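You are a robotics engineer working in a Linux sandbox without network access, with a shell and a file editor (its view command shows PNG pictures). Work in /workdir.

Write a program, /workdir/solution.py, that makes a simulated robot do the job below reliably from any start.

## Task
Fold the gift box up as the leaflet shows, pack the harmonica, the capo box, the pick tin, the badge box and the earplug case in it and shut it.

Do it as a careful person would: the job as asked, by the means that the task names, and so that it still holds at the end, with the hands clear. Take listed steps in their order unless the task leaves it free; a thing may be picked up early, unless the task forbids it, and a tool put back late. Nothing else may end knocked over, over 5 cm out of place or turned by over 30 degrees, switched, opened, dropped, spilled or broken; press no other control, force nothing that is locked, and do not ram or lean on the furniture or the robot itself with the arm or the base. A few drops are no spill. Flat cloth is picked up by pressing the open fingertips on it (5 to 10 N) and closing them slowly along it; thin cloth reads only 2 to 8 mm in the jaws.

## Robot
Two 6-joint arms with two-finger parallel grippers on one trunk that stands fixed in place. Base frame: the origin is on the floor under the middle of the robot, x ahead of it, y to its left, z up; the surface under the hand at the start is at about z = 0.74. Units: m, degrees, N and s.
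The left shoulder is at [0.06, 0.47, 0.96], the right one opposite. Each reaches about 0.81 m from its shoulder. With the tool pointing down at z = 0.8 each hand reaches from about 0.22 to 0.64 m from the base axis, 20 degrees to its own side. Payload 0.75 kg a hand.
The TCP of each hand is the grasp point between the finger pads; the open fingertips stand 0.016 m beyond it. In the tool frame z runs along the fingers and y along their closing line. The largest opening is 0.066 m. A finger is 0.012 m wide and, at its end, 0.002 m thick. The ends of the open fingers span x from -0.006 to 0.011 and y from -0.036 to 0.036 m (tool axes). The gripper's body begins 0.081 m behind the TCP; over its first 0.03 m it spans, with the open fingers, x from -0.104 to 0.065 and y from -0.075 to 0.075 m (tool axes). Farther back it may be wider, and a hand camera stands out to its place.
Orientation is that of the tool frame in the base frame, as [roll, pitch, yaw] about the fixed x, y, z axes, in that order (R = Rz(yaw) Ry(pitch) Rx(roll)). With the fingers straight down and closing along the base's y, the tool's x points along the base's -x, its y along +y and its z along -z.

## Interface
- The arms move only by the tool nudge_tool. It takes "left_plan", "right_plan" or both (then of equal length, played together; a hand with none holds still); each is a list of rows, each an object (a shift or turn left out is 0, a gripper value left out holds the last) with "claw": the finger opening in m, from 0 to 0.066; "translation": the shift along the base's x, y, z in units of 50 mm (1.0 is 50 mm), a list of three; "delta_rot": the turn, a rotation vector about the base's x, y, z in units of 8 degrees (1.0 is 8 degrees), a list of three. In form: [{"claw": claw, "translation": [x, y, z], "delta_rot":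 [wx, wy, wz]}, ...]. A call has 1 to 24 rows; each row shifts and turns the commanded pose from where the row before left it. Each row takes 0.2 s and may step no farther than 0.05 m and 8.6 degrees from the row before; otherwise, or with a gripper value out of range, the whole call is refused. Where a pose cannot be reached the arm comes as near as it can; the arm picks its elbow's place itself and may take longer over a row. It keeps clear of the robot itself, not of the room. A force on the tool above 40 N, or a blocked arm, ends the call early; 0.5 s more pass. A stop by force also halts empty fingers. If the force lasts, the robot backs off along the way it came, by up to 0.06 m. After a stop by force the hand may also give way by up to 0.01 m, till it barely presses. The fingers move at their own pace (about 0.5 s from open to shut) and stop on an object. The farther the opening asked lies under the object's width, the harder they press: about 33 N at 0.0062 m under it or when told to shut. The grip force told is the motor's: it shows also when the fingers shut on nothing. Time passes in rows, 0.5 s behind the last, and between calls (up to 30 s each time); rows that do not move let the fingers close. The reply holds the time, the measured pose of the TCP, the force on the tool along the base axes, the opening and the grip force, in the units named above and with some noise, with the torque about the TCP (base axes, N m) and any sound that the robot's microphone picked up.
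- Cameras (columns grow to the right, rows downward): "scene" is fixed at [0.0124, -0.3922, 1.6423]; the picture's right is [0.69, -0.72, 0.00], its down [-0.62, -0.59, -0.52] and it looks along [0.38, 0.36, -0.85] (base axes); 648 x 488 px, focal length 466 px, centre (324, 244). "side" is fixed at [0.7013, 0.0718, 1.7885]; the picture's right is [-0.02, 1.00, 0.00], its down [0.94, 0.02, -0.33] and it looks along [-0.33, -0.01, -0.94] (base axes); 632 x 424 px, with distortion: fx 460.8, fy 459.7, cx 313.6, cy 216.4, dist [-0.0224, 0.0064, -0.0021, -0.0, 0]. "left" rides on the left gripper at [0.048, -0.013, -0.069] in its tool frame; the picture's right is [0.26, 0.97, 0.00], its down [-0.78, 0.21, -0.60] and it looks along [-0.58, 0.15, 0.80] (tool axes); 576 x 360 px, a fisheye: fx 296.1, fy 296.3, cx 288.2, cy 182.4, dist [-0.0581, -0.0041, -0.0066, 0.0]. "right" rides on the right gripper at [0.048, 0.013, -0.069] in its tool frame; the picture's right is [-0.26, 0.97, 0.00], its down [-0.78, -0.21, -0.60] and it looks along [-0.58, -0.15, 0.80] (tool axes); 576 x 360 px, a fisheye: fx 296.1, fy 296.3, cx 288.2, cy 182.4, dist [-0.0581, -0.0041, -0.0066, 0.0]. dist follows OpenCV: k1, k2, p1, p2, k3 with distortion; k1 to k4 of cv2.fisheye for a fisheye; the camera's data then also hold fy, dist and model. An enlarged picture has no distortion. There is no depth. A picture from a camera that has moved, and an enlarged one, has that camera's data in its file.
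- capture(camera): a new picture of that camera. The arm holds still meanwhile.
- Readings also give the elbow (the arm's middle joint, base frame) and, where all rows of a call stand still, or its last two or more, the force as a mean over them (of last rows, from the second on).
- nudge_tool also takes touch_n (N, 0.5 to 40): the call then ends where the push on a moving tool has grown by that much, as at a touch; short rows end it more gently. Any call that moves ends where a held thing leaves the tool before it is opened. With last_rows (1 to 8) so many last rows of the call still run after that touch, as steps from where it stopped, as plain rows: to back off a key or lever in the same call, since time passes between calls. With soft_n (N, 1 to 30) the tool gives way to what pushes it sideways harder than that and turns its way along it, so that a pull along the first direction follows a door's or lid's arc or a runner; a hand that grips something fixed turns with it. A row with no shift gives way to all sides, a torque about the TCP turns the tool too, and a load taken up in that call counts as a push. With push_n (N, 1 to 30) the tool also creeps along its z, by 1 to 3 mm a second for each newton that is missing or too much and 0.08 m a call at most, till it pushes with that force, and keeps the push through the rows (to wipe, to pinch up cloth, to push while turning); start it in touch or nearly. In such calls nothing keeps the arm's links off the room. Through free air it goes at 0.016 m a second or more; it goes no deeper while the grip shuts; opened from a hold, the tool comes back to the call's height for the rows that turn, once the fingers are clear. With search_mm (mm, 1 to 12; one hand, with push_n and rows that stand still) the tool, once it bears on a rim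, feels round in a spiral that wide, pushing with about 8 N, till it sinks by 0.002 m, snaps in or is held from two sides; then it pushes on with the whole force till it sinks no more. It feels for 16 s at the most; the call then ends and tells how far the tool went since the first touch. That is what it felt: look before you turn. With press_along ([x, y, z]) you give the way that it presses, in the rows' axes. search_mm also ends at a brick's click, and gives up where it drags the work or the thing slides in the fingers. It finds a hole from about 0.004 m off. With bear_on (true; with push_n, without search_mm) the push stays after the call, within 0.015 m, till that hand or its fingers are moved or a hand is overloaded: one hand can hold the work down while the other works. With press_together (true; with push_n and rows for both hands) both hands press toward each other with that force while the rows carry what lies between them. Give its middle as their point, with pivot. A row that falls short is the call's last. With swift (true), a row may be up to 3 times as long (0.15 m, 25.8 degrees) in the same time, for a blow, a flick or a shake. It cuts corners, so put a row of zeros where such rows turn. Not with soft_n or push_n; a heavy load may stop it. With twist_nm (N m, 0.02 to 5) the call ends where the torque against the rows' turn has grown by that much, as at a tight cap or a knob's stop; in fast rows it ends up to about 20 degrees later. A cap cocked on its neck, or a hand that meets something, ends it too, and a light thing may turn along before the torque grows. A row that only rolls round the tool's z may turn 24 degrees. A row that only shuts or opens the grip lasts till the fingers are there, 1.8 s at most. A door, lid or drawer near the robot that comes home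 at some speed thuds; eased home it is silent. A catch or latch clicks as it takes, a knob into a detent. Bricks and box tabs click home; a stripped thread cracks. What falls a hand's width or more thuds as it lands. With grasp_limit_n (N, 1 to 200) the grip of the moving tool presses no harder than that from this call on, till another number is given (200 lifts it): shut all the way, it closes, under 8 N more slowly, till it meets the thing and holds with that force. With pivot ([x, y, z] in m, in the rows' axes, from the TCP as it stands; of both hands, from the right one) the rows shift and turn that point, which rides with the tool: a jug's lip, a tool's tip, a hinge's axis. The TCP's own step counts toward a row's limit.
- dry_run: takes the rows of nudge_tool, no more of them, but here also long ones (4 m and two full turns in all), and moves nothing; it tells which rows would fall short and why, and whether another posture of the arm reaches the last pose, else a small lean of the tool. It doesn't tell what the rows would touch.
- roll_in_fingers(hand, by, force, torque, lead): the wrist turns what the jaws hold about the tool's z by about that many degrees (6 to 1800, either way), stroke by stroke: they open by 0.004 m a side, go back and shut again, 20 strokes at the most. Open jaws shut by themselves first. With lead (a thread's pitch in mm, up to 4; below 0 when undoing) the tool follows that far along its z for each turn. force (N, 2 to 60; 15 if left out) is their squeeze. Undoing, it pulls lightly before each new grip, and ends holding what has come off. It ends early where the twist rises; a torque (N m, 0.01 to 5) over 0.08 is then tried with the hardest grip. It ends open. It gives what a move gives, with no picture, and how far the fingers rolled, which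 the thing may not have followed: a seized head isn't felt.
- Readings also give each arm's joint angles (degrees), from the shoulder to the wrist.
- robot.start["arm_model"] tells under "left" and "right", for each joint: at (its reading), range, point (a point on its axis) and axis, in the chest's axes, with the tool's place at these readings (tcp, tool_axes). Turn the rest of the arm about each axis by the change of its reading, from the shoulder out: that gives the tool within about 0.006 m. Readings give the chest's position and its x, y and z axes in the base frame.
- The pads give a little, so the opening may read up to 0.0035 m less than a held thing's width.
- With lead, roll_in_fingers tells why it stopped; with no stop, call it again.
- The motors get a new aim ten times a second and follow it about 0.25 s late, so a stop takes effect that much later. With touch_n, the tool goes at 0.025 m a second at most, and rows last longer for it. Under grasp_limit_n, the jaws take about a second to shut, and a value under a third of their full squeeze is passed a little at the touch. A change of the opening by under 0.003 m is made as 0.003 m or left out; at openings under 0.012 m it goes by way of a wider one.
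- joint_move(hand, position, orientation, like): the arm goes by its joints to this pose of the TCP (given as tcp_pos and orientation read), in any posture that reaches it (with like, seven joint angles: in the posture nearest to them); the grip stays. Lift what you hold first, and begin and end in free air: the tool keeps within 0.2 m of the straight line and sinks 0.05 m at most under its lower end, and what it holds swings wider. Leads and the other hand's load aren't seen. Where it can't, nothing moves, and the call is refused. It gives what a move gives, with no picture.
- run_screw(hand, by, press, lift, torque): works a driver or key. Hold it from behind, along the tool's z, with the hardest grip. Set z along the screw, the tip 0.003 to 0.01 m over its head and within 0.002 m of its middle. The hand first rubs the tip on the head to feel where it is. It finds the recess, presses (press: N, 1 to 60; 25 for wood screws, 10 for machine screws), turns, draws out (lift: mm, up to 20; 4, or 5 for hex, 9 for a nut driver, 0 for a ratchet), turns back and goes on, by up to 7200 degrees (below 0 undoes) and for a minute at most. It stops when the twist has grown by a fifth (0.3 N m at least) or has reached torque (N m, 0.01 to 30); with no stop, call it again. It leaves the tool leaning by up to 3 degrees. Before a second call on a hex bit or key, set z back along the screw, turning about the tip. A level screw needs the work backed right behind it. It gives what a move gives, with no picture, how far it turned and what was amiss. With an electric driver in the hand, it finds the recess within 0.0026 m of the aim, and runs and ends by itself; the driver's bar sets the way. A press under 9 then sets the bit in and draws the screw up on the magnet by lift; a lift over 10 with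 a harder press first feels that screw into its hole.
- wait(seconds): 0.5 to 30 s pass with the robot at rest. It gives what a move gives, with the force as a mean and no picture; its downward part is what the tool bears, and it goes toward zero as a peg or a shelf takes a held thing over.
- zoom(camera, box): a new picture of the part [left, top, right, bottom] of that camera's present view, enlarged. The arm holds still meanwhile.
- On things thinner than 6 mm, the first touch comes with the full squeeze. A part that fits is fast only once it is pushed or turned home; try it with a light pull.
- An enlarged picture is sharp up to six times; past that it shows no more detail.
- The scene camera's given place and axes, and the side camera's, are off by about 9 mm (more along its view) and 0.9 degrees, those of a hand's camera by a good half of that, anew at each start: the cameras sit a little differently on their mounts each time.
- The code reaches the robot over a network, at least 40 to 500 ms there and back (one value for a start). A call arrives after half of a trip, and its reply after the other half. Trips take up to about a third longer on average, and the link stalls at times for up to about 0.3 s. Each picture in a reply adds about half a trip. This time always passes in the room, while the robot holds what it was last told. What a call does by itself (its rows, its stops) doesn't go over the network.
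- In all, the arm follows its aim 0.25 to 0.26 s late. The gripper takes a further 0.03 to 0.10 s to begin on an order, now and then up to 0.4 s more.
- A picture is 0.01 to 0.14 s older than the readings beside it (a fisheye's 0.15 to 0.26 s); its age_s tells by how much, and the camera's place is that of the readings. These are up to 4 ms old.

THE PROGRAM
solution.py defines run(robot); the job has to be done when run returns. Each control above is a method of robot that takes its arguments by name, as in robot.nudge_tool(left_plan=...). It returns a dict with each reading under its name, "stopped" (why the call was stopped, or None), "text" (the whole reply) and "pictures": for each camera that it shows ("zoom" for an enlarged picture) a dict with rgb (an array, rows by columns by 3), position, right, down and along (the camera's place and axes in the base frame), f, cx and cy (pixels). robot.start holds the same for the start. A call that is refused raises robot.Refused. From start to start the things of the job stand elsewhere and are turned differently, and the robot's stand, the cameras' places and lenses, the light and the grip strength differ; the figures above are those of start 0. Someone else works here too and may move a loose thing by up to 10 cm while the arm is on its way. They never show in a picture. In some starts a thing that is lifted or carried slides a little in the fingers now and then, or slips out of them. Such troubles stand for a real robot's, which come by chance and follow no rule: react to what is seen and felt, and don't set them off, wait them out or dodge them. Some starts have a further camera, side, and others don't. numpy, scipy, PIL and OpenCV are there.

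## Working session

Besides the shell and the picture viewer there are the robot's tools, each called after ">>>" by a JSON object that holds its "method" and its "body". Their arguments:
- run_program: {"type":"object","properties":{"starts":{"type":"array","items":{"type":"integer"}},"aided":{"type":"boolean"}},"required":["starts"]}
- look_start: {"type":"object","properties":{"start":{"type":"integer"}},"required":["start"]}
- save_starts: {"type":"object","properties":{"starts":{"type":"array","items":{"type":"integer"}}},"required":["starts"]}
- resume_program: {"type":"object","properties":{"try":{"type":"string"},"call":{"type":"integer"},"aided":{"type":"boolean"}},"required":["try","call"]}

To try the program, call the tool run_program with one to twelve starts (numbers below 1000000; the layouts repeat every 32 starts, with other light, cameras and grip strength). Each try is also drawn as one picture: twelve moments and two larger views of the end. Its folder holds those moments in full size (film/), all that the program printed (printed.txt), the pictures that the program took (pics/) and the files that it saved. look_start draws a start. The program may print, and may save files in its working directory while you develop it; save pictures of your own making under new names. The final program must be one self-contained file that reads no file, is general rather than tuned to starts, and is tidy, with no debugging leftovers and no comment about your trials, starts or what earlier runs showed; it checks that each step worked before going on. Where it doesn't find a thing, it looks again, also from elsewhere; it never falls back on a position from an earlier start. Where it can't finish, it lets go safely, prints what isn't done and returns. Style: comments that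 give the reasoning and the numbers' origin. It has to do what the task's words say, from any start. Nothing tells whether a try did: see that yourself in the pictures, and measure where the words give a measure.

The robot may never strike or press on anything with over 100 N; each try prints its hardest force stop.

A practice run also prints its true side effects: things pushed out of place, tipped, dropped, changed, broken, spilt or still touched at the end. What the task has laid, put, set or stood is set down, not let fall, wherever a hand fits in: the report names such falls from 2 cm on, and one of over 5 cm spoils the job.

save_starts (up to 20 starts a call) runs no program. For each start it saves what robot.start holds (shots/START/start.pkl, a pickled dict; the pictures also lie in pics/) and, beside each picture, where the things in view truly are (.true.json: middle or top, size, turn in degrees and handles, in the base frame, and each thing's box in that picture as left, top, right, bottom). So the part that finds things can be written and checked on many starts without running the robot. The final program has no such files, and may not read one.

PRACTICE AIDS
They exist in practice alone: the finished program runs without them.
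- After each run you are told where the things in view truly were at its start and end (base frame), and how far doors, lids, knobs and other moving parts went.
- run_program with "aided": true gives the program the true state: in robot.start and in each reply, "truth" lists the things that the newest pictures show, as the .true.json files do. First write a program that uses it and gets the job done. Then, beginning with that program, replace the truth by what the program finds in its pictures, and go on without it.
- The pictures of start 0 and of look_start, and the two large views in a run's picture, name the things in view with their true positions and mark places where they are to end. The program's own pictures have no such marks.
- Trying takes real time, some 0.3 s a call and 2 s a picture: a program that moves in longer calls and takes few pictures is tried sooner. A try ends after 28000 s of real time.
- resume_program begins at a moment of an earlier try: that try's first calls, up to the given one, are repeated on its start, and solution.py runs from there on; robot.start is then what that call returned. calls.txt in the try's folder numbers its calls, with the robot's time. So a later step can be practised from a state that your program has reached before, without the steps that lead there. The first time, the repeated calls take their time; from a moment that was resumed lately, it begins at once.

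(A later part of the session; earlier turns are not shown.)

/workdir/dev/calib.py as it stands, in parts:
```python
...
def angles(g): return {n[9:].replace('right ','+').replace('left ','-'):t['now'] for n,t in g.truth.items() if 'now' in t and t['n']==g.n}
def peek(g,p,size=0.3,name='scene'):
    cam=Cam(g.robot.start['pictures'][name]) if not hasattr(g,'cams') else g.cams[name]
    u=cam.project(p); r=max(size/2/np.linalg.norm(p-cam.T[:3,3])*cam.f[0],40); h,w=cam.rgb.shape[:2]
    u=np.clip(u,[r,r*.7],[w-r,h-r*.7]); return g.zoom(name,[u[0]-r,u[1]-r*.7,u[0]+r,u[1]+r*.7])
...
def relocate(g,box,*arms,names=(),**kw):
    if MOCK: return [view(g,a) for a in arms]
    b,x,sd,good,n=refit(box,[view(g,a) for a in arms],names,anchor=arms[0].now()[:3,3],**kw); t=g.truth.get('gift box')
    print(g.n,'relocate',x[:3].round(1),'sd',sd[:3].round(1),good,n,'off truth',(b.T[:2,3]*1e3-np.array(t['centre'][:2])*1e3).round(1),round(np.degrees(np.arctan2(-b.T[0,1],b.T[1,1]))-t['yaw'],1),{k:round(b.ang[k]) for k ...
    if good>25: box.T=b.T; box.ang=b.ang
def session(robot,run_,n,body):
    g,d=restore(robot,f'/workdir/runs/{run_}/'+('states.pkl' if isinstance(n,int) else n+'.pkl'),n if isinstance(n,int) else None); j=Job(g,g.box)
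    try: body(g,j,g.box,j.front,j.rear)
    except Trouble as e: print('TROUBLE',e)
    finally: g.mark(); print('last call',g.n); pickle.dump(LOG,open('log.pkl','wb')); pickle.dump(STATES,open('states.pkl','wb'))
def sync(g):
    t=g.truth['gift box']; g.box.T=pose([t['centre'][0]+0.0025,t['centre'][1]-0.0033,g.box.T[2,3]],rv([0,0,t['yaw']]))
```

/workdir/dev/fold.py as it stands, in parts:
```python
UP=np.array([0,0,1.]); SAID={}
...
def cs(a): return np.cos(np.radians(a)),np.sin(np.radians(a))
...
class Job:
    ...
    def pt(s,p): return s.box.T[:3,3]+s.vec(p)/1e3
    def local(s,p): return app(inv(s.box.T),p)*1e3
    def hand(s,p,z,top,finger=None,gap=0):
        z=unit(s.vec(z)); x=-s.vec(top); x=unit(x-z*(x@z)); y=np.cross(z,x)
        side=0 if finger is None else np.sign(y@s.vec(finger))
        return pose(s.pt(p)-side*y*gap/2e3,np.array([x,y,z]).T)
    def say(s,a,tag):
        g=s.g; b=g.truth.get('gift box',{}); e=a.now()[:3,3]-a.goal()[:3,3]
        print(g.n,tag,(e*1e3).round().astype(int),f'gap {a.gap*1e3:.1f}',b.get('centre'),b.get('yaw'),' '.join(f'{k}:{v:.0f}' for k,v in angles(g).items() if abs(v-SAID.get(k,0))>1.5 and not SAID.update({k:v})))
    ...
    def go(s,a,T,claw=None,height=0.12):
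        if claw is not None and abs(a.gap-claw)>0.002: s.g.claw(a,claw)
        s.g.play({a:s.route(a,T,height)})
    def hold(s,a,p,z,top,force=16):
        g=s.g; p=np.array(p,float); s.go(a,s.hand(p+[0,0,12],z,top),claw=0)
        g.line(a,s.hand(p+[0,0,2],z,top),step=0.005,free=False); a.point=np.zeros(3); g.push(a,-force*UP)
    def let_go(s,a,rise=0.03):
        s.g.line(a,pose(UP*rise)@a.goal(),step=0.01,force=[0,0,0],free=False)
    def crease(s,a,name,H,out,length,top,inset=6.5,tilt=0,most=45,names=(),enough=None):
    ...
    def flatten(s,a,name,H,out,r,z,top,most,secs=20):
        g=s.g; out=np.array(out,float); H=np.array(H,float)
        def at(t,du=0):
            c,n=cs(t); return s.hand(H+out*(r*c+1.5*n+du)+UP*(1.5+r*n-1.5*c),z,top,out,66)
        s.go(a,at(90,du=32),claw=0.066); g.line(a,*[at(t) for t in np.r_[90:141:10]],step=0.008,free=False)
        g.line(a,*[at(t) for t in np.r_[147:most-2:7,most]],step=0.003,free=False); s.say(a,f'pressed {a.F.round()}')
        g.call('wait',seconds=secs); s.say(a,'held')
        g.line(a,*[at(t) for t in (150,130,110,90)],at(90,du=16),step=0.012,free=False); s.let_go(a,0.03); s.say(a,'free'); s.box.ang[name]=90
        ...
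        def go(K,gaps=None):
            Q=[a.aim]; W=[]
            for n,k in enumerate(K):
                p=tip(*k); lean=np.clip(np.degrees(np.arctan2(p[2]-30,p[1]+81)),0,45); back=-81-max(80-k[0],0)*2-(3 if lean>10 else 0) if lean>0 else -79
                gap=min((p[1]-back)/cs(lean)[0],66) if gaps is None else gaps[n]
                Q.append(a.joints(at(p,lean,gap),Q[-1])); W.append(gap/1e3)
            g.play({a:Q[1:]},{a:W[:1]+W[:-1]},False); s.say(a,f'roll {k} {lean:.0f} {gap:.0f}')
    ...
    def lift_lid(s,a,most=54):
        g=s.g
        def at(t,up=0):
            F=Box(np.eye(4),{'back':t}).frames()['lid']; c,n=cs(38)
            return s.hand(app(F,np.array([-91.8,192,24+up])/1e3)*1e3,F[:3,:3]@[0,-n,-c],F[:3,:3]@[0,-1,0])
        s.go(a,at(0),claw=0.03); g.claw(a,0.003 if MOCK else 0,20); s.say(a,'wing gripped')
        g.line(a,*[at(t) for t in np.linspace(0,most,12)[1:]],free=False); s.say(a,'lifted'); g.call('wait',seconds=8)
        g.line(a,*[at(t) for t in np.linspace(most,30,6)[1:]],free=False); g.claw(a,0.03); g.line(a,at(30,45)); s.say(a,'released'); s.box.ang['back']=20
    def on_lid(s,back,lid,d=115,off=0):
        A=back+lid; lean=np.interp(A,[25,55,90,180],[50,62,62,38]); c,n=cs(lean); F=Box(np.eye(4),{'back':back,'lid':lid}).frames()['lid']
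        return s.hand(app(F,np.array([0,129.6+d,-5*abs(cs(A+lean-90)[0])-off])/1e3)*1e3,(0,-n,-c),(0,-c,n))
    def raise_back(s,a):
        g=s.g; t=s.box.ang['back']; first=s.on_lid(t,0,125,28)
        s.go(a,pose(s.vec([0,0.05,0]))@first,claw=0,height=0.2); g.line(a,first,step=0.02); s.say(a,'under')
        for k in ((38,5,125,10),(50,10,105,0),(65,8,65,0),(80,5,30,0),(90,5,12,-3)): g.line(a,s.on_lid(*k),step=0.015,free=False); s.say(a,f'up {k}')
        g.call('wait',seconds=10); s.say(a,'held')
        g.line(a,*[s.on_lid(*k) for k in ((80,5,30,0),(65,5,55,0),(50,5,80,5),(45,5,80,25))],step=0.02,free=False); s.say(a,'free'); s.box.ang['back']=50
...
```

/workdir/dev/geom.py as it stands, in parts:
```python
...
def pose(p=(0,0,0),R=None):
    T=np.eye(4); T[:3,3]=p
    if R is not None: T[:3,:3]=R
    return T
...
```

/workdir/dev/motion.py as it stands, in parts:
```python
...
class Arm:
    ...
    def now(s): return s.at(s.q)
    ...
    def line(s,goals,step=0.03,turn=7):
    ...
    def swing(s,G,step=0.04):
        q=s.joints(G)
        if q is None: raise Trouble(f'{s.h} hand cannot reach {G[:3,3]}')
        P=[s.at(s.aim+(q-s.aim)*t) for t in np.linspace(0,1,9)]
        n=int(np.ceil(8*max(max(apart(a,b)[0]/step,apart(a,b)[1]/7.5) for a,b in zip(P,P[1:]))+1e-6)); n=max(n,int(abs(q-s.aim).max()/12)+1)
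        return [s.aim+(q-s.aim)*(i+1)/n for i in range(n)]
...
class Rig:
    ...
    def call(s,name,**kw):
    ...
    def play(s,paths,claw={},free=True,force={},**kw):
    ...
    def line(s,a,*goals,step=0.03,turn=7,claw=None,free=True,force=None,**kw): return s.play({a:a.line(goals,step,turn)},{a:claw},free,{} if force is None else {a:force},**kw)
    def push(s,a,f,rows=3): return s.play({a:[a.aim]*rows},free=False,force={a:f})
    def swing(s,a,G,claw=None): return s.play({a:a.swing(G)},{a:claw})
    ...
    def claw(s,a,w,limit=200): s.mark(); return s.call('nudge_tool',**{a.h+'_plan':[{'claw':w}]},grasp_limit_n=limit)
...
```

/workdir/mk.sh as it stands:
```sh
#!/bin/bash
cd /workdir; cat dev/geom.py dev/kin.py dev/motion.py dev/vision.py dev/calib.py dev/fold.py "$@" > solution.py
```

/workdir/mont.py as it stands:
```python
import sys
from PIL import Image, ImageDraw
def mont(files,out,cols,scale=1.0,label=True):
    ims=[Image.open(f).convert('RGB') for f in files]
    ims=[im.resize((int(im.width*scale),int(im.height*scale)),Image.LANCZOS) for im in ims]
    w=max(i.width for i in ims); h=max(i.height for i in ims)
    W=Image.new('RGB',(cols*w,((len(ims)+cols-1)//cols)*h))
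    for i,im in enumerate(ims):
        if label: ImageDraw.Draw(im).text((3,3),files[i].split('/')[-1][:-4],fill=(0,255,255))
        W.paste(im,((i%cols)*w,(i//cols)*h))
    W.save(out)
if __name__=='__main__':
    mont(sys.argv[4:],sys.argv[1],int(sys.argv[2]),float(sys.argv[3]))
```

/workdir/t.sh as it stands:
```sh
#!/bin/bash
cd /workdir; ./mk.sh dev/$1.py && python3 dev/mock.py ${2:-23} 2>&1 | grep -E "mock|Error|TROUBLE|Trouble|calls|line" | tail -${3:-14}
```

```bash
cd /workdir; cat > dev/e23.py <<'E'
def horn(j,y,z):
    c,n=cs(25); return j.hand((0,y-2,z),(0,n,-c),(1,0,0))
def body(g,j,box,F,B):
    g.push(B,-3*UP,2); g.claw(B,0.066); j.let_go(B,0.07); box.ang['flap']=30
    j.crease(B,'flap',(0,272.7,0),(0,1,0),45,(1,0,0),most=25,names=['flap'])
    j.go(B,j.hand((0,240,130),(0,0,-1),(0,-1,0)),claw=0.066); relocate(g,box,B,names=['wing-','wing+','flap'])
    j.hold(F,(0,45,0),(0,0.35,-1),(1,0,0),20)
    j.flatten(B,'wing-',(-91.8,215,0),(-1,0,0),38,(0,-0.1,-1),(0,-1,0),158)
    j.flatten(B,'wing+',(91.8,215,0),(1,0,0),38,(0,-0.1,-1),(0,-1,0),158)
    j.let_go(F,0.02); j.hold(F,(0,-25,0),(0,0,-1),(1,0,0),18); MOCK or sync(g)
    j.lift_lid(B); MOCK or sync(g); j.raise_back(B); MOCK or sync(g)
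    j.let_go(F,0.02); j.hold(F,(0,-73,54),(0,1,-1),(1,0,0),12)
    for K in ([(k,5) for k in range(45,91,8)],[(90,k) for k in range(10,47,6)],[(90,52),(90,57)]): g.line(B,*[j.on_lid(*k,85) for k in K],free=False); j.say(B,f'{K[-1]}')
    j.let_go(F,0.002); g.line(F,j.hand((0,-120,70),(0,1,-1),(1,0,0))); j.say(B,'let go')
    g.line(B,j.on_lid(90,62,90),j.on_lid(90,67,95),free=False); j.say(B,'67'); MOCK or sync(g)
    g.swing(F,horn(j,-115,82)); j.say(F,'ready'); MOCK or sync(g); peek(g,j.pt((0,0,60)),0.4)
    for y,z in ((-92,80),(-80,70),(-70,63),(-61,61)): g.line(F,horn(j,y,z),step=0.005,free=False); j.say(F,f'horn {y}')
    for k,y in ((72,-62),(76,-63),(80,-65)): g.play({B:B.line([j.on_lid(90,k,95)],0.005),F:F.line([horn(j,y,61)],0.005)},free=False); j.say(F,f'{k}')
    g.line(F,horn(j,-110,75),step=0.012); j.say(F,'away')
    for k in (84,88,91): g.line(B,j.on_lid(90,k,100),step=0.006,free=False); j.say(B,f'{k} {B.F.round()}')
    B.point=np.zeros(3); g.push(B,-12*UP); j.say(B,'12'); g.call('wait',seconds=20); j.let_go(B,0.015); j.say(B,'off');  j.let_go(B,0.02); j.say(B,'off'); peek(g,j.pt((0,0,60)),0.4)
    for i in range(2): g.call('wait',seconds=30); print(angles(g))
def run(robot): session(robot,'048_start23',375,body)
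E
./t.sh e23 23 20
```

```text
   ## mock call 422 {'rbar-inner': 7, 'rbar-top': 7, 'rbar-front': 12}
   ## mock call 423 {'rbar-front': 12, 'rbar-top': 7, 'rbar-inner': 7}
   ## mock call 424 {'rbar-front': 12, 'rbar-top': 7, 'rbar-inner': 7}
   ## mock call 425 {'rbar-front': 12, 'rbar-top': 7, 'rbar-inner': 7}
   ## mock call 427 {'rbar-front': 12, 'rbar-top': 7, 'rbar-inner': 7}
   ## mock call 428 {'rbar-front': 12, 'rbar-top': 7, 'rbar-inner': 7}
   ## mock call 429 {'rbar-front': 12, 'rbar-top': 7, 'rbar-inner': 7}
   ## mock call 430 {'rbar-front': 12, 'rbar-top': 7, 'rbar-inner': 7}
   ## mock call 431 {'rbar-front': 12, 'rbar-top': 7, 'rbar-inner': 7}
   ## mock call 433 {'rbar-front': 12, 'rbar-top': 7, 'rbar-inner': 7}
   ## mock call 434 {'rbar-front': 12, 'rbar-top': 7, 'rbar-inner': 7}
   ## mock call 435 {'rbar-front': 10, 'rbar-top': 6, 'rbar-inner': 6}
   ## mock call 440 {'lfish-flap': 12}
   ## mock call 441 {'lfish-flap': 11}
   ## mock call 451 {'lfish-flap': 11}
   ## mock call 452 {'lfish-flap': 4}
   ## mock call 456 {'lfish-flap': 4}
   ## mock call 461 {'lfish-lid': 4, 'lfish-flap': 5, 'lbar-flap': 4}
   ## mock call 462 {'lfish-lid': 4, 'lbar-flap': 6, 'lfish-flap': 9, 'lmotor-flap': 6, 'lwrist-flap': 11}
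calls 111 time 280.6000000000001
```

>>> {"method": "resume_program", "body": {"try": "048_start23", "call": 375, "aided": true}}

```text
start 23: the program ran to its end; ended at 1193 s after 89 calls; force stops 0; side effects: gift box flap is still touched; picture: runs/056_start23/film.png
truly, at the start (base frame, m): gift box middle [0.388, -0.06, 0.741], turned -4.0 degrees; harmonica middle [0.428, -0.369, 0.75], turned -20.0 degrees; gift box inside top [0.388, -0.059, 0.743], turned -4.0 degrees; capo box middle [0.598, -0.346, 0.75], turned 98.0 degrees; pick tin middle [0.325, -0.477, 0.749], turned 149.0 degrees; badge box middle [0.291, 0.298, 0.749], turned 172.0 degrees; earplug case middle [0.473, 0.441, 0.75], turned -24.0 degrees; gift box inner wall middle [0.375, -0.222, 0.741], turned to -0.0 degrees (shut 90.0, open 0.0); gift box wall top middle [0.378, -0.193, 0.741], turned to -0.0 degrees (shut 90.0, open 0.0); gift box front wall middle [0.38, -0.163, 0.741], turned to -0.0 degrees (shut 90.0, open 0.0); gift box right front ear middle [0.503, -0.172, 0.741], turned to -0.0 degrees (shut 90.0, open 0.0); gift box left front ear middle [0.257, -0.153, 0.741], turned to -0.0 degrees (shut 90.0, open 0.0); gift box left back ear middle [0.273, 0.051, 0.741], turned to 0.0 degrees (shut 90.0, open 0.0); gift box left lid wing middle [0.291, 0.152, 0.741], turned to 0.0 degrees (shut 90.0, open 0.0); gift box left side middle [0.265, -0.051, 0.741], turned to 0.0 degrees (shut 90.0, open 0.0); gift box back wall middle [0.395, 0.043, 0.741], turned to -0.0 degrees (shut 90.0, open 0.0)
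truly, at the end (base frame, m): gift box middle [0.403, -0.12, 0.742], turned -3.0 degrees; harmonica middle [0.424, -0.359, 0.75], turned -20.0 degrees; gift box inside top [0.403, -0.119, 0.743], turned -3.0 degrees; capo box middle [0.598, -0.346, 0.75], turned 98.0 degrees; pick tin middle [0.325, -0.477, 0.749], turned 149.0 degrees; badge box middle [0.291, 0.298, 0.749], turned 172.0 degrees; earplug case middle [0.473, 0.441, 0.75], turned -24.0 degrees; gift box lid flap middle [0.4, -0.199, 0.823], turned to 38.2 degrees (shut 90.0, open 0.0); gift box wall top middle [0.4, -0.194, 0.795], turned to 87.7 degrees (shut 90.0, open 0.0); gift box lid middle [0.404, -0.11, 0.813], turned to 78.5 degrees (shut 90.0, open 0.0); gift box front wall middle [0.4, -0.197, 0.768], turned to 89.5 degrees (shut 90.0, open 0.0); gift box inner wall middle [0.4, -0.19, 0.769], turned to 91.5 degrees (shut 90.0, open 0.0); gift box right front ear middle [0.467, -0.197, 0.768], turned to 89.6 degrees (shut 90.0, open 0.0); gift box left front ear middle [0.332, -0.191, 0.768], turned to 89.6 degrees (shut 90.0, open 0.0); gift box right lid wing middle [0.494, -0.122, 0.795], turned to 94.8 degrees (shut 90.0, open 0.0); gift box left lid wing middle [0.312, -0.114, 0.795], turned to 90.0 degrees (shut 90.0, open 0.0)
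truly, parts that move: gift box inner wall turns from 90 (shut) to 0 (open) degrees: -0 at the start, -0 to 91.5 on the way, 91.5 at the end; gift box wall top turns from 90 (shut) to 0 (open) degrees: -0 at the start, -0 to 87.9 on the way, 87.7 at the end; gift box front wall turns from 90 (shut) to 0 (open) degrees: -0 at the start, -0 to 90.4 on the way, 89.5 at the end; gift box right front ear turns from 90 (shut) to 0 (open) degrees: -0 at the start, -0 to 89.9 on the way, 89.6 at the end; gift box left front ear turns from 90 (shut) to 0 (open) degrees: -0 at the start, -0 to 90.7 on the way, 89.6 at the end; gift box left back ear turns from 90 (shut) to 0 (open) degrees: 0 at the start, 0 to 90.1 on the way, 90.1 at the end; gift box left lid wing turns from 90 (shut) to 0 (open) degrees: 0 at the start, 0 to 157.3 on the way, 90 at the end; gift box left side turns from 90 (shut) to 0 (open) degrees: 0 at the start, 0 to 89.5 on the way, 89.1 at the end
ront ear:90 -front ear:90 -lid wing:90
420 lifted [-1  2 -2] gap 2.0 [0.403, -0.078, 0.741] -2.0 -back ear:87
424 released [ 0  1 -2] gap 30.0 [0.403, -0.078, 0.741] -2.0 
427 under [ 1 -2  0] gap 0.0 [0.403, -0.078, 0.741] -2.0 
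428 up (38, 5, 125, 10) [1 1 0] gap 0.0 [0.403, -0.078, 0.741] -2.0 lid:3
429 up (50, 10, 105, 0) [ 2  1 -1] gap 0.0 [0.403, -0.078, 0.741] -2.0 lid:6
430 up (65, 8, 65, 0) [3 2 0] gap 0.0 [0.403, -0.078, 0.741] -2.0 
431 up (80, 5, 30, 0) [3 1 2] gap 0.0 [0.403, -0.078, 0.741] -2.0 back wall:80
432 up (90, 5, 12, -3) [4 3 2] gap 0.0 [0.403, -0.078, 0.741] -2.0 -back ear:90 back wall:90
433 held [7 2 2] gap 0.0 [0.403, -0.078, 0.741] -2.0 lid:8
434 free [ 0 -2  0] gap 0.0 [0.403, -0.078, 0.741] -2.0 lid:0
439 (85, 5) [2 1 3] gap 0.0 [0.403, -0.078, 0.742] -2.0 lid:4
440 (90, 46) [4 2 4] gap 0.0 [0.403, -0.078, 0.742] -2.0 lid:42
441 (90, 57) [5 2 5] gap 0.0 [0.403, -0.078, 0.742] -2.0 lid:53
443 let go [4 0 5] gap 0.0 [0.402, -0.082, 0.741] -2.0 
444 67 [ 4 -1  6] gap 0.0 [0.402, -0.095, 0.741] -2.0 lid:58
445 ready [ 0  2 -1] gap 0.0 [0.402, -0.096, 0.742] -2.0 
447 horn -92 [ 0 -1 -2] gap 0.0 [0.402, -0.097, 0.742] -3.0 
448 horn -80 [ 0  0 -2] gap 0.0 [0.402, -0.098, 0.741] -3.0 lid flap:75
449 horn -70 [ 1 -2 -2] gap 0.0 [0.402, -0.098, 0.741] -3.0 lid flap:90
450 horn -61 [ 2 -3 -3] gap 0.0 [0.403, -0.098, 0.741] -2.0 lid flap:101
451 72 [ 3 -3 -3] gap 0.0 [0.405, -0.113, 0.741] -2.0 lid flap:120 lid:60
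452 76 [ 3 -5 -5] gap 0.0 [0.406, -0.114, 0.741] -3.0 lid flap:118 lid:62
453 80 [ 2 -6 -7] gap 0.0 [0.406, -0.115, 0.741] -3.0 lid:64
454 away [1 1 0] gap 0.0 [0.404, -0.114, 0.741] -3.0 lid flap:71 lid:72
455 84 [-18.  26.   4.] [ 4 -1  7] gap 0.0 [0.404, -0.118, 0.741] -3.0 lid:77
456 88 [-19.  26.   5.] [ 4 -3  8] gap 0.0 [0.404, -0.12, 0.741] -3.0 lid flap:62 lid:81
457 91 [-20.  26.   6.] [ 4 -3 11] gap 0.0 [0.404, -0.12, 0.741] -3.0 lid flap:55 lid:83
458 12 [ 4 -2  7] gap 0.0 [0.404, -0.12, 0.741] -3.0 back wall:88 lid flap:33 lid:88
460 off [2 0 1] gap 0.0 [0.403, -0.12, 0.742] -3.0 lid:83
461 off [ 1  0 -3] gap 0.0 [0.403, -0.12, 0.742] -3.0 back wall:86 lid flap:37 lid:80
{'inner wall': 91.5, 'wall top': 87.7, 'front wall': 89.5, '+front ear': 89.6, '-front ear': 89.6, '-lid wing': 90.0, 'lid flap': 38.1, 'lid': 78.9, '+lid wing': 94.8}
{'inner wall': 91.5, 'wall top': 87.7, 'front wall': 89.5, '+front ear': 89.6, '-front ear': 89.6, '-lid wing': 90.0, 'lid flap': 38.2, 'lid': 78.5, '+lid wing': 94.8}
last call 464
```

```bash
cd /workdir; head -50 runs/056_start23/printed.txt | cut -c1-200; ls runs/056_start23/pics | tail; python3 mont.py tmp/a.png 2 1 $(ls runs/056_start23/pics/*zoom*.png | tail -2)
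```

```text
381 relocate [ 3.6 -6.1 -0.4] sd [1.6 0.8 0.3] 61 61 off truth [ 3.8 -3.2] 0.2 {'flap': 33}
384 down -2.0 [ 2 -2  1] gap 66.0 [0.408, -0.067, 0.742] -2.0 -back ear:83 -lid wing:65 -side:90 lid flap:33 +lid wing:72 +back ear:89 +side:89
387 pinch 36.8 31.4 lean [-1  0 -8] gap 3.6 [0.408, -0.062, 0.742] -2.0 lid flap:126
389 clamp [2 7 1] gap 2.2 [0.409, -0.064, 0.742] -2.0 lid flap:117
392 raised [-1  1 -2] gap 27.2 [0.407, -0.073, 0.742] -2.0 lid flap:70
396 relocate [-2.8 -6.9 -0.1] sd [1.4 0.7 0.3] 293 304 off truth [ 2.3 -4.1] 0.2 {'wing-': 67, 'wing+': 71, 'flap': 72}
403 pressed [-13.  11.   7.] [-1 -2  2] gap 66.0 [0.407, -0.072, 0.741] -2.0 inner wall:91 -lid wing:155
404 held [ 2 -3  1] gap 66.0 [0.408, -0.073, 0.741] -2.0 -lid wing:157
406 free [ 2  1 -1] gap 66.0 [0.408, -0.073, 0.741] -2.0 front wall:90 -lid wing:94
409 pressed [ 6. -4.  7.] [4 0 4] gap 66.0 [0.408, -0.073, 0.741] -2.0 +lid wing:152
410 held [1 0 0] gap 66.0 [0.408, -0.073, 0.741] -2.0 +lid wing:159
412 free [ 0  1 -3] gap 66.0 [0.408, -0.073, 0.741] -2.0 +lid wing:95
419 wing gripped [ 1  0 -2] gap 2.0 [0.403, -0.078, 0.741] -2.0 wall top:88 +front ear:90 -front ear:90 -lid wing:90
420 lifted [-1  2 -2] gap 2.0 [0.403, -0.078, 0.741] -2.0 -back ear:87
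424 released [ 0  1 -2] gap 30.0 [0.403, -0.078, 0.741] -2.0 
427 under [ 1 -2  0] gap 0.0 [0.403, -0.078, 0.741] -2.0 
428 up (38, 5, 125, 10) [1 1 0] gap 0.0 [0.403, -0.078, 0.741] -2.0 lid:3
429 up (50, 10, 105, 0) [ 2  1 -1] gap 0.0 [0.403, -0.078, 0.741] -2.0 lid:6
430 up (65, 8, 65, 0) [3 2 0] gap 0.0 [0.403, -0.078, 0.741] -2.0 
431 up (80, 5, 30, 0) [3 1 2] gap 0.0 [0.403, -0.078, 0.741] -2.0 back wall:80
432 up (90, 5, 12, -3) [4 3 2] gap 0.0 [0.403, -0.078, 0.741] -2.0 -back ear:90 back wall:90
433 held [7 2 2] gap 0.0 [0.403, -0.078, 0.741] -2.0 lid:8
434 free [ 0 -2  0] gap 0.0 [0.403, -0.078, 0.741] -2.0 lid:0
439 (85, 5) [2 1 3] gap 0.0 [0.403, -0.078, 0.742] -2.0 lid:4
440 (90, 46) [4 2 4] gap 0.0 [0.403, -0.078, 0.742] -2.0 lid:42
441 (90, 57) [5 2 5] gap 0.0 [0.403, -0.078, 0.742] -2.0 lid:53
443 let go [4 0 5] gap 0.0 [0.402, -0.082, 0.741] -2.0 
444 67 [ 4 -1  6] gap 0.0 [0.402, -0.095, 0.741] -2.0 lid:58
445 ready [ 0  2 -1] gap 0.0 [0.402, -0.096, 0.742] -2.0 
447 horn -92 [ 0 -1 -2] gap 0.0 [0.402, -0.097, 0.742] -3.0 
448 horn -80 [ 0  0 -2] gap 0.0 [0.402, -0.098, 0.741] -3.0 lid flap:75
449 horn -70 [ 1 -2 -2] gap 0.0 [0.402, -0.098, 0.741] -3.0 lid flap:90
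450 horn -61 [ 2 -3 -3] gap 0.0 [0.403, -0.098, 0.741] -2.0 lid flap:101
451 72 [ 3 -3 -3] gap 0.0 [0.405, -0.113, 0.741] -2.0 lid flap:120 lid:60
452 76 [ 3 -5 -5] gap 0.0 [0.406, -0.114, 0.741] -3.0 lid flap:118 lid:62
453 80 [ 2 -6 -7] gap 0.0 [0.406, -0.115, 0.741] -3.0 lid:64
454 away [1 1 0] gap 0.0 [0.404, -0.114, 0.741] -3.0 lid flap:71 lid:72
455 84 [-18.  26.   4.] [ 4 -1  7] gap 0.0 [0.404, -0.118, 0.741] -3.0 lid:77
456 88 [-19.  26.   5.] [ 4 -3  8] gap 0.0 [0.404, -0.12, 0.741] -3.0 lid flap:62 lid:81
457 91 [-20.  26.   6.] [ 4 -3 11] gap 0.0 [0.404, -0.12, 0.741] -3.0 lid flap:55 lid:83
458 12 [ 4 -2  7] gap 0.0 [0.404, -0.12, 0.741] -3.0 back wall:88 lid flap:33 lid:88
460 off [2 0 1] gap 0.0 [0.403, -0.12, 0.742] -3.0 lid:83
461 off [ 1  0 -3] gap 0.0 [0.403, -0.12, 0.742] -3.0 back wall:86 lid flap:37 lid:80
{'inner wall': 91.5, 'wall top': 87.7, 'front wall': 89.5, '+front ear': 89.6, '-front ear': 89.6, '-lid wing': 90.0, 'lid flap': 38.1, 'lid': 78.9, '+lid wing': 94.8}
{'inner wall': 91.5, 'wall top': 87.7, 'front wall': 89.5, '+front ear': 89.6, '-front ear': 89.6, '-lid wing': 90.0, 'lid flap': 38.2, 'lid': 78.5, '+lid wing': 94.8}
last call 464
432_left.json
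432_left.png
447_left.json
447_left.png
500_zoom.json
500_zoom.png
516_zoom.json
516_zoom.png
```

View /workdir/tmp/a.png

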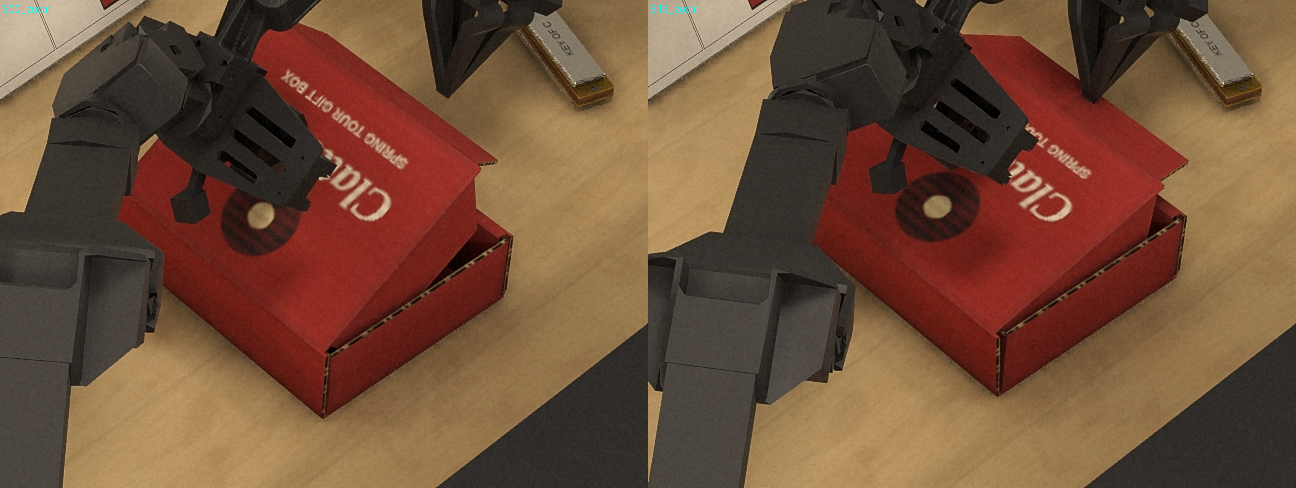

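```bash
cd /workdir; cat > dev/e24.py <<'E'
def horn(j,y,z):
    c,n=cs(25); return j.hand((0,y-2,z),(0,n,-c),(1,0,0))
def body(g,j,box,F,B):
    MOCK or sync(g)
    def low(lid,y=-32):
        c,n=cs(50); return j.hand((0,y,54.6+(76.5-y)/np.tan(np.radians(lid))+1.5/cs(lid)[1]+3),(0,-n,-c),(0,-c,n))
    bias=np.zeros(3)
    def lower(lid,tag):
        nonlocal bias
        for i in range(2):
            g.line(B,pose(bias)@low(lid),step=0.006,free=False); e=low(lid)[2,3]-B.now()[2,3]
            if e>-0.002: break
            bias=bias+UP*e
        j.say(B,f'{tag} {lid} bias {bias*1e3}')
    g.line(B,j.on_lid(90,55,128),step=0.01,free=False); j.say(B,'out'); lower(58,'a')
    j.let_go(F,0.002); g.line(F,j.hand((0,-120,70),(0,1,-1),(1,0,0))); j.say(B,'let go')
    lower(66,'b')
    g.swing(F,horn(j,-115,82)); j.say(F,'ready'); MOCK or print(j.local(np.array(g.truth['gift box']['centre'])))
    for y,z in ((-85,72),(-70,63),(-61,61)): g.line(F,horn(j,y,z),step=0.005,free=False); j.say(F,f'horn {y}')
    for k,y in ((71,-62),(76,-64),(79,-66)): lower(k,'c'); g.line(F,horn(j,y,61),free=False)
    g.line(F,horn(j,-130,85),step=0.012); j.say(F,'away')
    for k in (85,90): lower(k,'d')
    B.point=np.zeros(3); g.push(B,-8*UP); j.say(B,'8'); g.call('wait',seconds=30); j.let_go(B,0.015); j.say(B,'off');  j.let_go(B,0.02); j.say(B,'off'); j.let_go(B,0.06); peek(g,j.pt((0,0,60)),0.4)
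    for i in range(2): g.call('wait',seconds=30); print(angles(g))
def run(robot): session(robot,'056_start23',441,body)
E
./t.sh e24 23 20
```

```text
   ## mock call 459 {'lwrist-flap': 10}
   ## mock call 460 {'lwrist-flap': 3, 'lforearm-flap': 8}
   ## mock call 461 {'lwrist-flap': 4, 'lforearm-flap': 2, 'lfish-back ear-': 15}
   ## mock call 463 {'lwrist-flap': 6, 'lforearm-flap': 11}
calls 27 time 113.9
```

>>> {"method": "resume_program", "body": {"try": "056_start23", "call": 441, "aided": true}}

```text
start 23: the program ran to its end; ended at 1209 s after 27 calls; force stops 0; side effects: none; picture: runs/057_start23/film.png
truly, at the start (base frame, m): gift box middle [0.388, -0.06, 0.741], turned -4.0 degrees; harmonica middle [0.428, -0.369, 0.75], turned -20.0 degrees; gift box inside top [0.388, -0.059, 0.743], turned -4.0 degrees; capo box middle [0.598, -0.346, 0.75], turned 98.0 degrees; pick tin middle [0.325, -0.477, 0.749], turned 149.0 degrees; badge box middle [0.291, 0.298, 0.749], turned 172.0 degrees; earplug case middle [0.473, 0.441, 0.75], turned -24.0 degrees; gift box inner wall middle [0.375, -0.222, 0.741], turned to -0.0 degrees (shut 90.0, open 0.0); gift box wall top middle [0.378, -0.193, 0.741], turned to -0.0 degrees (shut 90.0, open 0.0); gift box front wall middle [0.38, -0.163, 0.741], turned to -0.0 degrees (shut 90.0, open 0.0); gift box right front ear middle [0.503, -0.172, 0.741], turned to -0.0 degrees (shut 90.0, open 0.0); gift box left front ear middle [0.257, -0.153, 0.741], turned to -0.0 degrees (shut 90.0, open 0.0); gift box left back ear middle [0.273, 0.051, 0.741], turned to 0.0 degrees (shut 90.0, open 0.0); gift box left lid wing middle [0.291, 0.152, 0.741], turned to 0.0 degrees (shut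 90.0, open 0.0); gift box left side middle [0.265, -0.051, 0.741], turned to 0.0 degrees (shut 90.0, open 0.0); gift box back wall middle [0.395, 0.043, 0.741], turned to -0.0 degrees (shut 90.0, open 0.0)
truly, at the end (base frame, m): gift box middle [0.404, -0.073, 0.742], turned -2.0 degrees; harmonica middle [0.424, -0.359, 0.75], turned -20.0 degrees; gift box inside top [0.404, -0.071, 0.743], turned -2.0 degrees; capo box middle [0.598, -0.346, 0.75], turned 98.0 degrees; pick tin middle [0.325, -0.477, 0.749], turned 149.0 degrees; badge box middle [0.291, 0.298, 0.749], turned 172.0 degrees; earplug case middle [0.473, 0.441, 0.75], turned -24.0 degrees; gift box wall top middle [0.401, -0.146, 0.795], turned to 87.7 degrees (shut 90.0, open 0.0); gift box front wall middle [0.401, -0.149, 0.768], turned to 89.5 degrees (shut 90.0, open 0.0); gift box inner wall middle [0.401, -0.142, 0.769], turned to 91.5 degrees (shut 90.0, open 0.0); gift box lid flap middle [0.402, -0.138, 0.766], turned to 84.9 degrees (shut 90.0, open 0.0); gift box lid middle [0.404, -0.065, 0.791], turned to 94.9 degrees (shut 90.0, open 0.0); gift box right lid wing middle [0.494, -0.071, 0.771], turned to 94.6 degrees (shut 90.0, open 0.0); gift box right side middle [0.5, -0.076, 0.768], turned to 89.7 degrees (shut 90.0, open 0.0); gift box left lid wing middle [0.312, -0.064, 0.771], turned to 90.0 degrees (shut 90.0, open 0.0); gift box left side middle [0.307, -0.069, 0.768], turned to 89.7 degrees (shut 90.0, open 0.0)
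truly, parts that move: gift box inner wall turns from 90 (shut) to 0 (open) degrees: -0 at the start, -0 to 91.5 on the way, 91.5 at the end; gift box wall top turns from 90 (shut) to 0 (open) degrees: -0 at the start, -0 to 87.9 on the way, 87.7 at the end; gift box front wall turns from 90 (shut) to 0 (open) degrees: -0 at the start, -0 to 90.4 on the way, 89.5 at the end; gift box right front ear turns from 90 (shut) to 0 (open) degrees: -0 at the start, -0 to -0 on the way, -0 at the end; gift box left front ear turns from 90 (shut) to 0 (open) degrees: -0 at the start, -0 to -0 on the way, -0 at the end; gift box left back ear turns from 90 (shut) to 0 (open) degrees: 0 at the start, 0 to 90.1 on the way, 90.1 at the end; gift box left lid wing turns from 90 (shut) to 0 (open) degrees: 0 at the start, 0 to 157.3 on the way, 90 at the end; gift box left side turns from 90 (shut) to 0 (open) degrees: 0 at the start, 0 to 89.7 on the way, 89.7 at the end
442 out [4 1 4] gap 0.0 [0.403, -0.078, 0.742] -2.0 inner wall:91 wall top:88 front wall:90 -lid wing:90 -side:89 lid flap:70 lid:53 +lid wing:95 +side:89
444 a 58 bias [ 0.    0.   -4.88] [ 4 -1  5] gap 0.0 [0.403, -0.078, 0.741] -2.0 lid:57
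446 let go [4 0 4] gap 0.0 [0.403, -0.078, 0.741] -2.0 back wall:90
447 b 66 bias [ 0.    0.   -4.88] [3 0 6] gap 0.0 [0.403, -0.078, 0.741] -2.0 lid:65
448 ready [ 0  0 -1] gap 0.0 [0.403, -0.078, 0.741] -2.0 
[-2.61  3.21  1.72]
449 horn -85 [ 1 -1 -1] gap 0.0 [0.403, -0.078, 0.741] -2.0 
450 horn -70 [ 1 -1 -2] gap 0.0 [0.403, -0.078, 0.741] -2.0 lid flap:92 lid:67
451 horn -61 [ 2 -2 -3] gap 0.0 [0.403, -0.078, 0.741] -2.0 lid flap:103
452 c 71 bias [ 0.    0.   -4.88] [4 0 5] gap 0.0 [0.404, -0.075, 0.741] -2.0 lid:71
454 c 76 bias [ 0.    0.   -4.88] [4 0 5] gap 0.0 [0.404, -0.073, 0.741] -2.0 lid flap:96 lid:78
456 c 79 bias [ 0.    0.   -4.88] [3 1 5] gap 0.0 [0.404, -0.073, 0.741] -2.0 lid flap:93 lid:83
458 away [1 1 0] gap 0.0 [0.404, -0.073, 0.741] -2.0 
459 d 85 bias [ 0.    0.   -4.88] [2 1 1] gap 0.0 [0.404, -0.073, 0.741] -2.0 lid flap:89 lid:90
460 d 90 bias [ 0.    0.   -4.88] [ 4 -1  6] gap 0.0 [0.404, -0.073, 0.741] -2.0 lid flap:87 lid:92
461 8 [ 4 -1  1] gap 0.0 [0.404, -0.073, 0.741] -2.0 lid:94
463 off [ 1  0 -3] gap 0.0 [0.404, -0.073, 0.742] -2.0 lid flap:85
464 off [ 1  0 -3] gap 0.0 [0.404, -0.073, 0.742] -2.0 
{'inner wall': 91.5, 'wall top': 87.7, 'front wall': 89.5, '-lid wing': 90.0, '-side': 89.7, 'lid flap': 84.9, 'lid': 94.9, '+lid wing': 94.6, '+side': 89.7}
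{'inner wall': 91.5, 'wall top': 87.7, 'front wall': 89.5, '-lid wing': 90.0, '-side': 89.7, 'lid flap': 84.9, 'lid': 94.9, '+lid wing': 94.6, '+side': 89.7}
last call 468
```

```bash
cd /workdir; cp $(ls runs/057_start23/pics/*zoom*.png | tail -1) tmp/a.png
```

```text
(no output)
```

View /workdir/tmp/a.png

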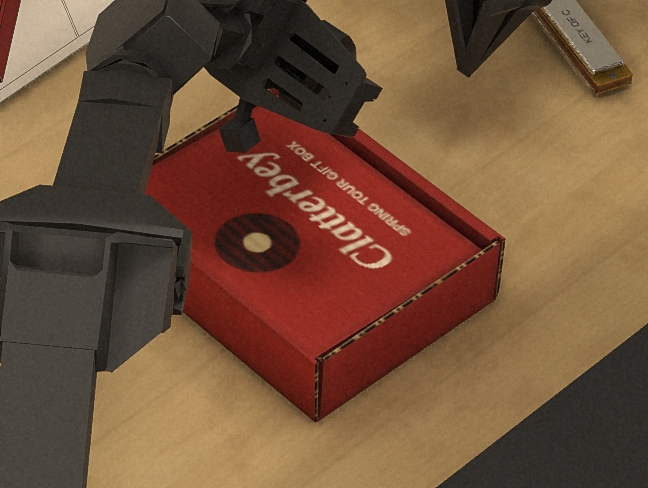

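```bash
cd /workdir; for e in 13 14 15 16 17 18 19; do echo "# e$e"; cat dev/e$e.py; done; for r in 045 046 047; do echo "# $r"; sed -n '/^def body/,$p' runs/${r}_start23/solution.py; done
```

```text
# e13
def body(g,j,box,F,B):
    j.crease(F,'side-',(-96.5,-30,0),(-1,0,0),53,(0,1,0))
    g.swing(F,j.hand((20,-100,130),(0,-0.1,-1),(0,1,0)),claw=0.066); relocate(g,box,F,names=['side-'])
    j.crease(F,'side+',(96.5,-40,0),(1,0,0),53,(0,1,0),tilt=8,names=['side-'])
    g.swing(F,j.hand((0,-100,130),(0,-0.1,-1),(0,1,0)),claw=0.066); relocate(g,box,F,names=['side-','side+'])
    j.crease(F,'inner',(0,-136.4,0),(0,-1,0),52,(1,0,0),5,enough=25)
    g.swing(F,j.hand((0,-150,130),(0,-0.1,-1),(0,1,0)),claw=0.066); relocate(g,box,F,names=['side-','side+','inner'])
    j.hold(B,(0,55,0),(0,-0.7,-1),(1,0,0),20)
    j.ear(F,-1,-1,(0,0.1,-1),(-1,0.3,0)); j.ear(F,-1,1,(0.05,0.1,-1),(1,-0.3,0))
    j.roll(F,(1,0,0)); peek(g,j.pt((0,-60,20)),0.4)
def run(robot): session(robot,'008_start23','cal',body)
# e14
def body(g,j,box,F,B):
    a=F; out=np.array([1.,0,0]); pin=np.array([90,-40,2.5]); tilt=8; along=np.cross(UP,out)
    def at(lean,gap,z=0):
        c,n=cs(lean); d=out*n-UP*c; d=d*cs(tilt)[0]+along*cs(tilt)[1]; y=out*c+UP*n; x=np.cross(y,d); x*=np.sign(x[1])
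        return j.hand(pin+UP*(z+0.7),d,x,-out,gap)
    def rep(tag):
        T=a.now(); sg=np.sign(T[:3,1]@j.vec(out)); A,B=[j.local(app(T,[0,k*sg*a.gap/2,0])) for k in (-1,1)]; th=angles(g).get('+side',0)
        print(g.n,tag,f'gap {a.gap*1e3:.1f} grip {g.last["right_grasp_force"]:.1f} A',A.round(1),'B',B.round(1),'F',a.F.round(),g.truth['gift box']['centre'],th,f'edge-B {1.5+53.1*cs(th)[1]+1.5*cs(th)[0]-B[2]:.1f}')
    for S,N in ((8,14),(5,14)):
        lean=-1.9
        j.go(a,at(lean,66,28),claw=0.066,height=0.06); relocate(g,box,a,names=['side-'])
        g.line(a,at(lean,66,7),step=0.006); a.point=app(inv(a.goal()),j.pt(pin)); g.line(a,at(lean,66),step=0.004,free=False)
        g.push(a,-N*UP); rep(f'down {S} {N}'); g.claw(a,0.04,S); w=a.gap*1e3; rep('pinch')
        for l in (-1.9,1,4,7,7,7,10,13,16):
            g.line(a,at(l,w),free=False); rep(l)
            if a.gap<0.05: break
        j.let_go(a,0.02); g.claw(a,0.066)
def run(robot): session(robot,'029_start23',85,body)
# e15
def body(g,j,box,F,B):
    j.hold(B,(0,100,0),(0,-0.6,-1),(1,0,0),20)
    j.ear(F,-1,-1); j.ear(F,-1,1)
    peek(g,j.pt((0,-60,20)),0.4)
def run(robot): session(robot,'034_start23',138,body)
# e16
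def body(g,j,box,F,B):
    box.ang.update({'side-':90,'side+':94,'front ear-':-25,'front ear+':-35,'back ear-':-25,'back ear+':-35})
    j.go(F,j.hand((0,-130,130),(0,0.0,-1),(0,1,0)),claw=0.066); relocate(g,box,F,names=['side-','side+','inner','front ear-','front ear+'])
    j.ear(F,-1,-1,145); j.ear(F,-1,1,145)
    j.let_go(B,0.02); j.hold(B,(0,50,0),(0,-0.6,-1),(1,0,0),20)
    j.go(F,j.hand((0,-170,110),(0,0.2,-1),(0,1,0)),claw=0.066); relocate(g,box,F,names=['inner'])
    j.roll(F,(1,0,0)); peek(g,j.pt((0,-60,20)),0.4)
def run(robot): session(robot,'043_start23',185,body)
# e17
def body(g,j,box,F,B):
    def st(t): j.say(F,f'{t} {j.local(B.now()[:3,3]).round(1)} {B.F.round()}')
    g.claw(F,0.013,200); st('13')
    g.call('wait',seconds=3); st('w')
    for f in (32,36,40,44):
        g.push(B,-f*UP); st(f'push {f}'); g.call('wait',seconds=3); st('w')
    g.call('wait',seconds=20); st('w')
    z=(0.6,-0.42,-1); top=(0,-1,0); p=np.array([-65,-70,59.])
    j.let_go(B,0.01); g.line(B,j.hand(p+[-30,60,60],z,top)); j.say(B,'off'); g.claw(F,0.016); j.say(F,'open'); g.claw(F,0.066); j.say(F,'open'); j.let_go(F,0.07); j.say(F,'free'); g.snap('right')
def run(robot): session(robot,'046_start23',249,body)
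# e18
def body(g,j,box,F,B):
    box.ang.update({'front':90,'top':90,'inner':90,'side-':90,'side+':90,'front ear-':90,'front ear+':90})
    z=(0.6,-0.42,-1); top=(0,-1,0); p=np.array([-65,-70,59.])
    j.let_go(B,0.01); g.line(B,j.hand(p+[-30,60,60],z,top)); j.say(B,'off')
    g.line(F,j.hand((3,-71,12),(0,0,-1),(1,0,0)),turn=4,free=False); g.claw(F,0.003 if MOCK else 0); F.point=np.zeros(3); g.push(F,-10*UP)
    j.go(B,j.hand((0,130,130),(0,0,-1),(0,-1,0)),claw=0.066); relocate(g,box,B,names=['back ear-','back ear+'])
    j.back_ear(B,-1); j.back_ear(B,1)
    g.push(F,[0,0,0]); g.claw(F,0.03); j.let_go(F,0.07); g.swing(F,park(F))
    j.crease(B,'wing-',(-91.8,217,0),(-1,0,0),45,(0,-1,0))
    j.crease(B,'wing+',(91.8,217,0),(1,0,0),45,(0,-1,0),names=['wing-'])
    j.crease(B,'flap',(0,272.7,0),(0,1,0),45,(1,0,0),names=['wing-','wing+'])
    peek(g,j.pt((0,100,20)),0.5)
def run(robot): session(robot,'047_start23',255,body)
# e19
def body(g,j,box,F,B):
    j.go(B,j.hand((0,240,130),(0,0,-1),(0,-1,0)),claw=0.066); relocate(g,box,B,names=['wing-','wing+','flap'])
    j.hold(F,(0,45,0),(0,0.35,-1),(1,0,0),20)
    j.flatten(B,'wing-',(-91.8,215,0),(-1,0,0),38,(0,-0.1,-1),(0,-1,0),158)
    j.flatten(B,'wing+',(91.8,215,0),(1,0,0),38,(0,-0.1,-1),(0,-1,0),158)
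    j.flatten(B,'flap',(0,272.7,0),(0,1,0),38,(0.1,0,-1),(1,0,0),175)
    j.go(B,j.hand((0,240,130),(0,0,-1),(0,-1,0)),claw=0.066); relocate(g,box,B,names=['wing-','wing+','flap'])
    peek(g,j.pt((0,100,20)),0.5)
def run(robot): session(robot,'048_start23',387,body)
# 045
def body(g,j,box,F,B):
    box.ang.update({'front':90,'top':59,'inner':120,'front ear-':90,'front ear+':90})
    z=(0.6,-0.42,-1); top=(0,-1,0)
    g.line(F,j.hand((3,-73,12),(-0.25,0,-1),(1,0,0)),turn=4,free=False); j.say(F,'leant')
    j.let_go(B,0.08)
    mid=j.local(F.now()[:3,3]); print('pinch at',mid)
    p=np.array([-65,mid[1]+3,59.])
    g.swing(B,j.hand(p+[-10,20,30],z,top)); g.line(B,j.hand(p+[0,0,8],z,top),step=0.01); g.settle(B); j.say(B,'over')
    g.line(B,j.hand(p,z,top),step=0.004,free=False); B.point=np.zeros(3); j.say(B,'on')
    for f in (10,16,22,28):
        g.push(B,-f*UP); j.say(B,f'push {f} {B.F.round()} {j.local(B.now()[:3,3]).round(1)}')
    peek(g,j.pt((0,-60,20)),0.4)
    j.let_go(B,0.01); g.line(B,j.hand(p+[-30,60,60],z,top)); j.say(B,'off'); g.claw(F,0.03); j.say(F,'open'); j.let_go(F,0.07); j.say(F,'free'); peek(g,j.pt((0,-60,20)),0.4)
def run(robot): session(robot,'044_start23',232,body)
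# 046
def body(g,j,box,F,B):
    for lim in (10,6,4):
        g.claw(F,0.0,lim); j.say(F,f'limit {lim} {g.last["right_grasp_force"]} {j.local(B.now()[:3,3]).round(1)} {B.F.round()}')
    g.claw(F,0.013,200); j.say(F,f'13 {j.local(B.now()[:3,3]).round(1)} {B.F.round()}')
    g.claw(F,0.0,12); j.say(F,f'12N {j.local(B.now()[:3,3]).round(1)} {B.F.round()}')
    g.claw(F,0.0,200); j.say(F,f'33N {j.local(B.now()[:3,3]).round(1)} {B.F.round()}')
    z=(0.6,-0.42,-1); top=(0,-1,0); p=np.array([-65,-70,59.])
    j.let_go(B,0.01); g.line(B,j.hand(p+[-30,60,60],z,top)); j.say(B,'off'); g.claw(F,0.016); j.say(F,'open'); g.claw(F,0.066); j.say(F,'open'); j.let_go(F,0.07); j.say(F,'free'); g.snap('right')
def run(robot): session(robot,'045_start23',243,body)
# 047
def body(g,j,box,F,B):
    def st(t): j.say(F,f'{t} {j.local(B.now()[:3,3]).round(1)} {B.F.round()}')
    g.claw(F,0.013,200); st('13')
    g.call('wait',seconds=3); st('w')
    for f in (32,36,40,44):
        g.push(B,-f*UP); st(f'push {f}'); g.call('wait',seconds=3); st('w')
    g.call('wait',seconds=20); st('w')
    z=(0.6,-0.42,-1); top=(0,-1,0); p=np.array([-65,-70,59.])
    j.let_go(B,0.01); g.line(B,j.hand(p+[-30,60,60],z,top)); j.say(B,'off'); g.claw(F,0.016); j.say(F,'open'); g.claw(F,0.066); j.say(F,'open'); j.let_go(F,0.07); j.say(F,'free'); g.snap('right')
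def run(robot): session(robot,'046_start23',249,body)
```

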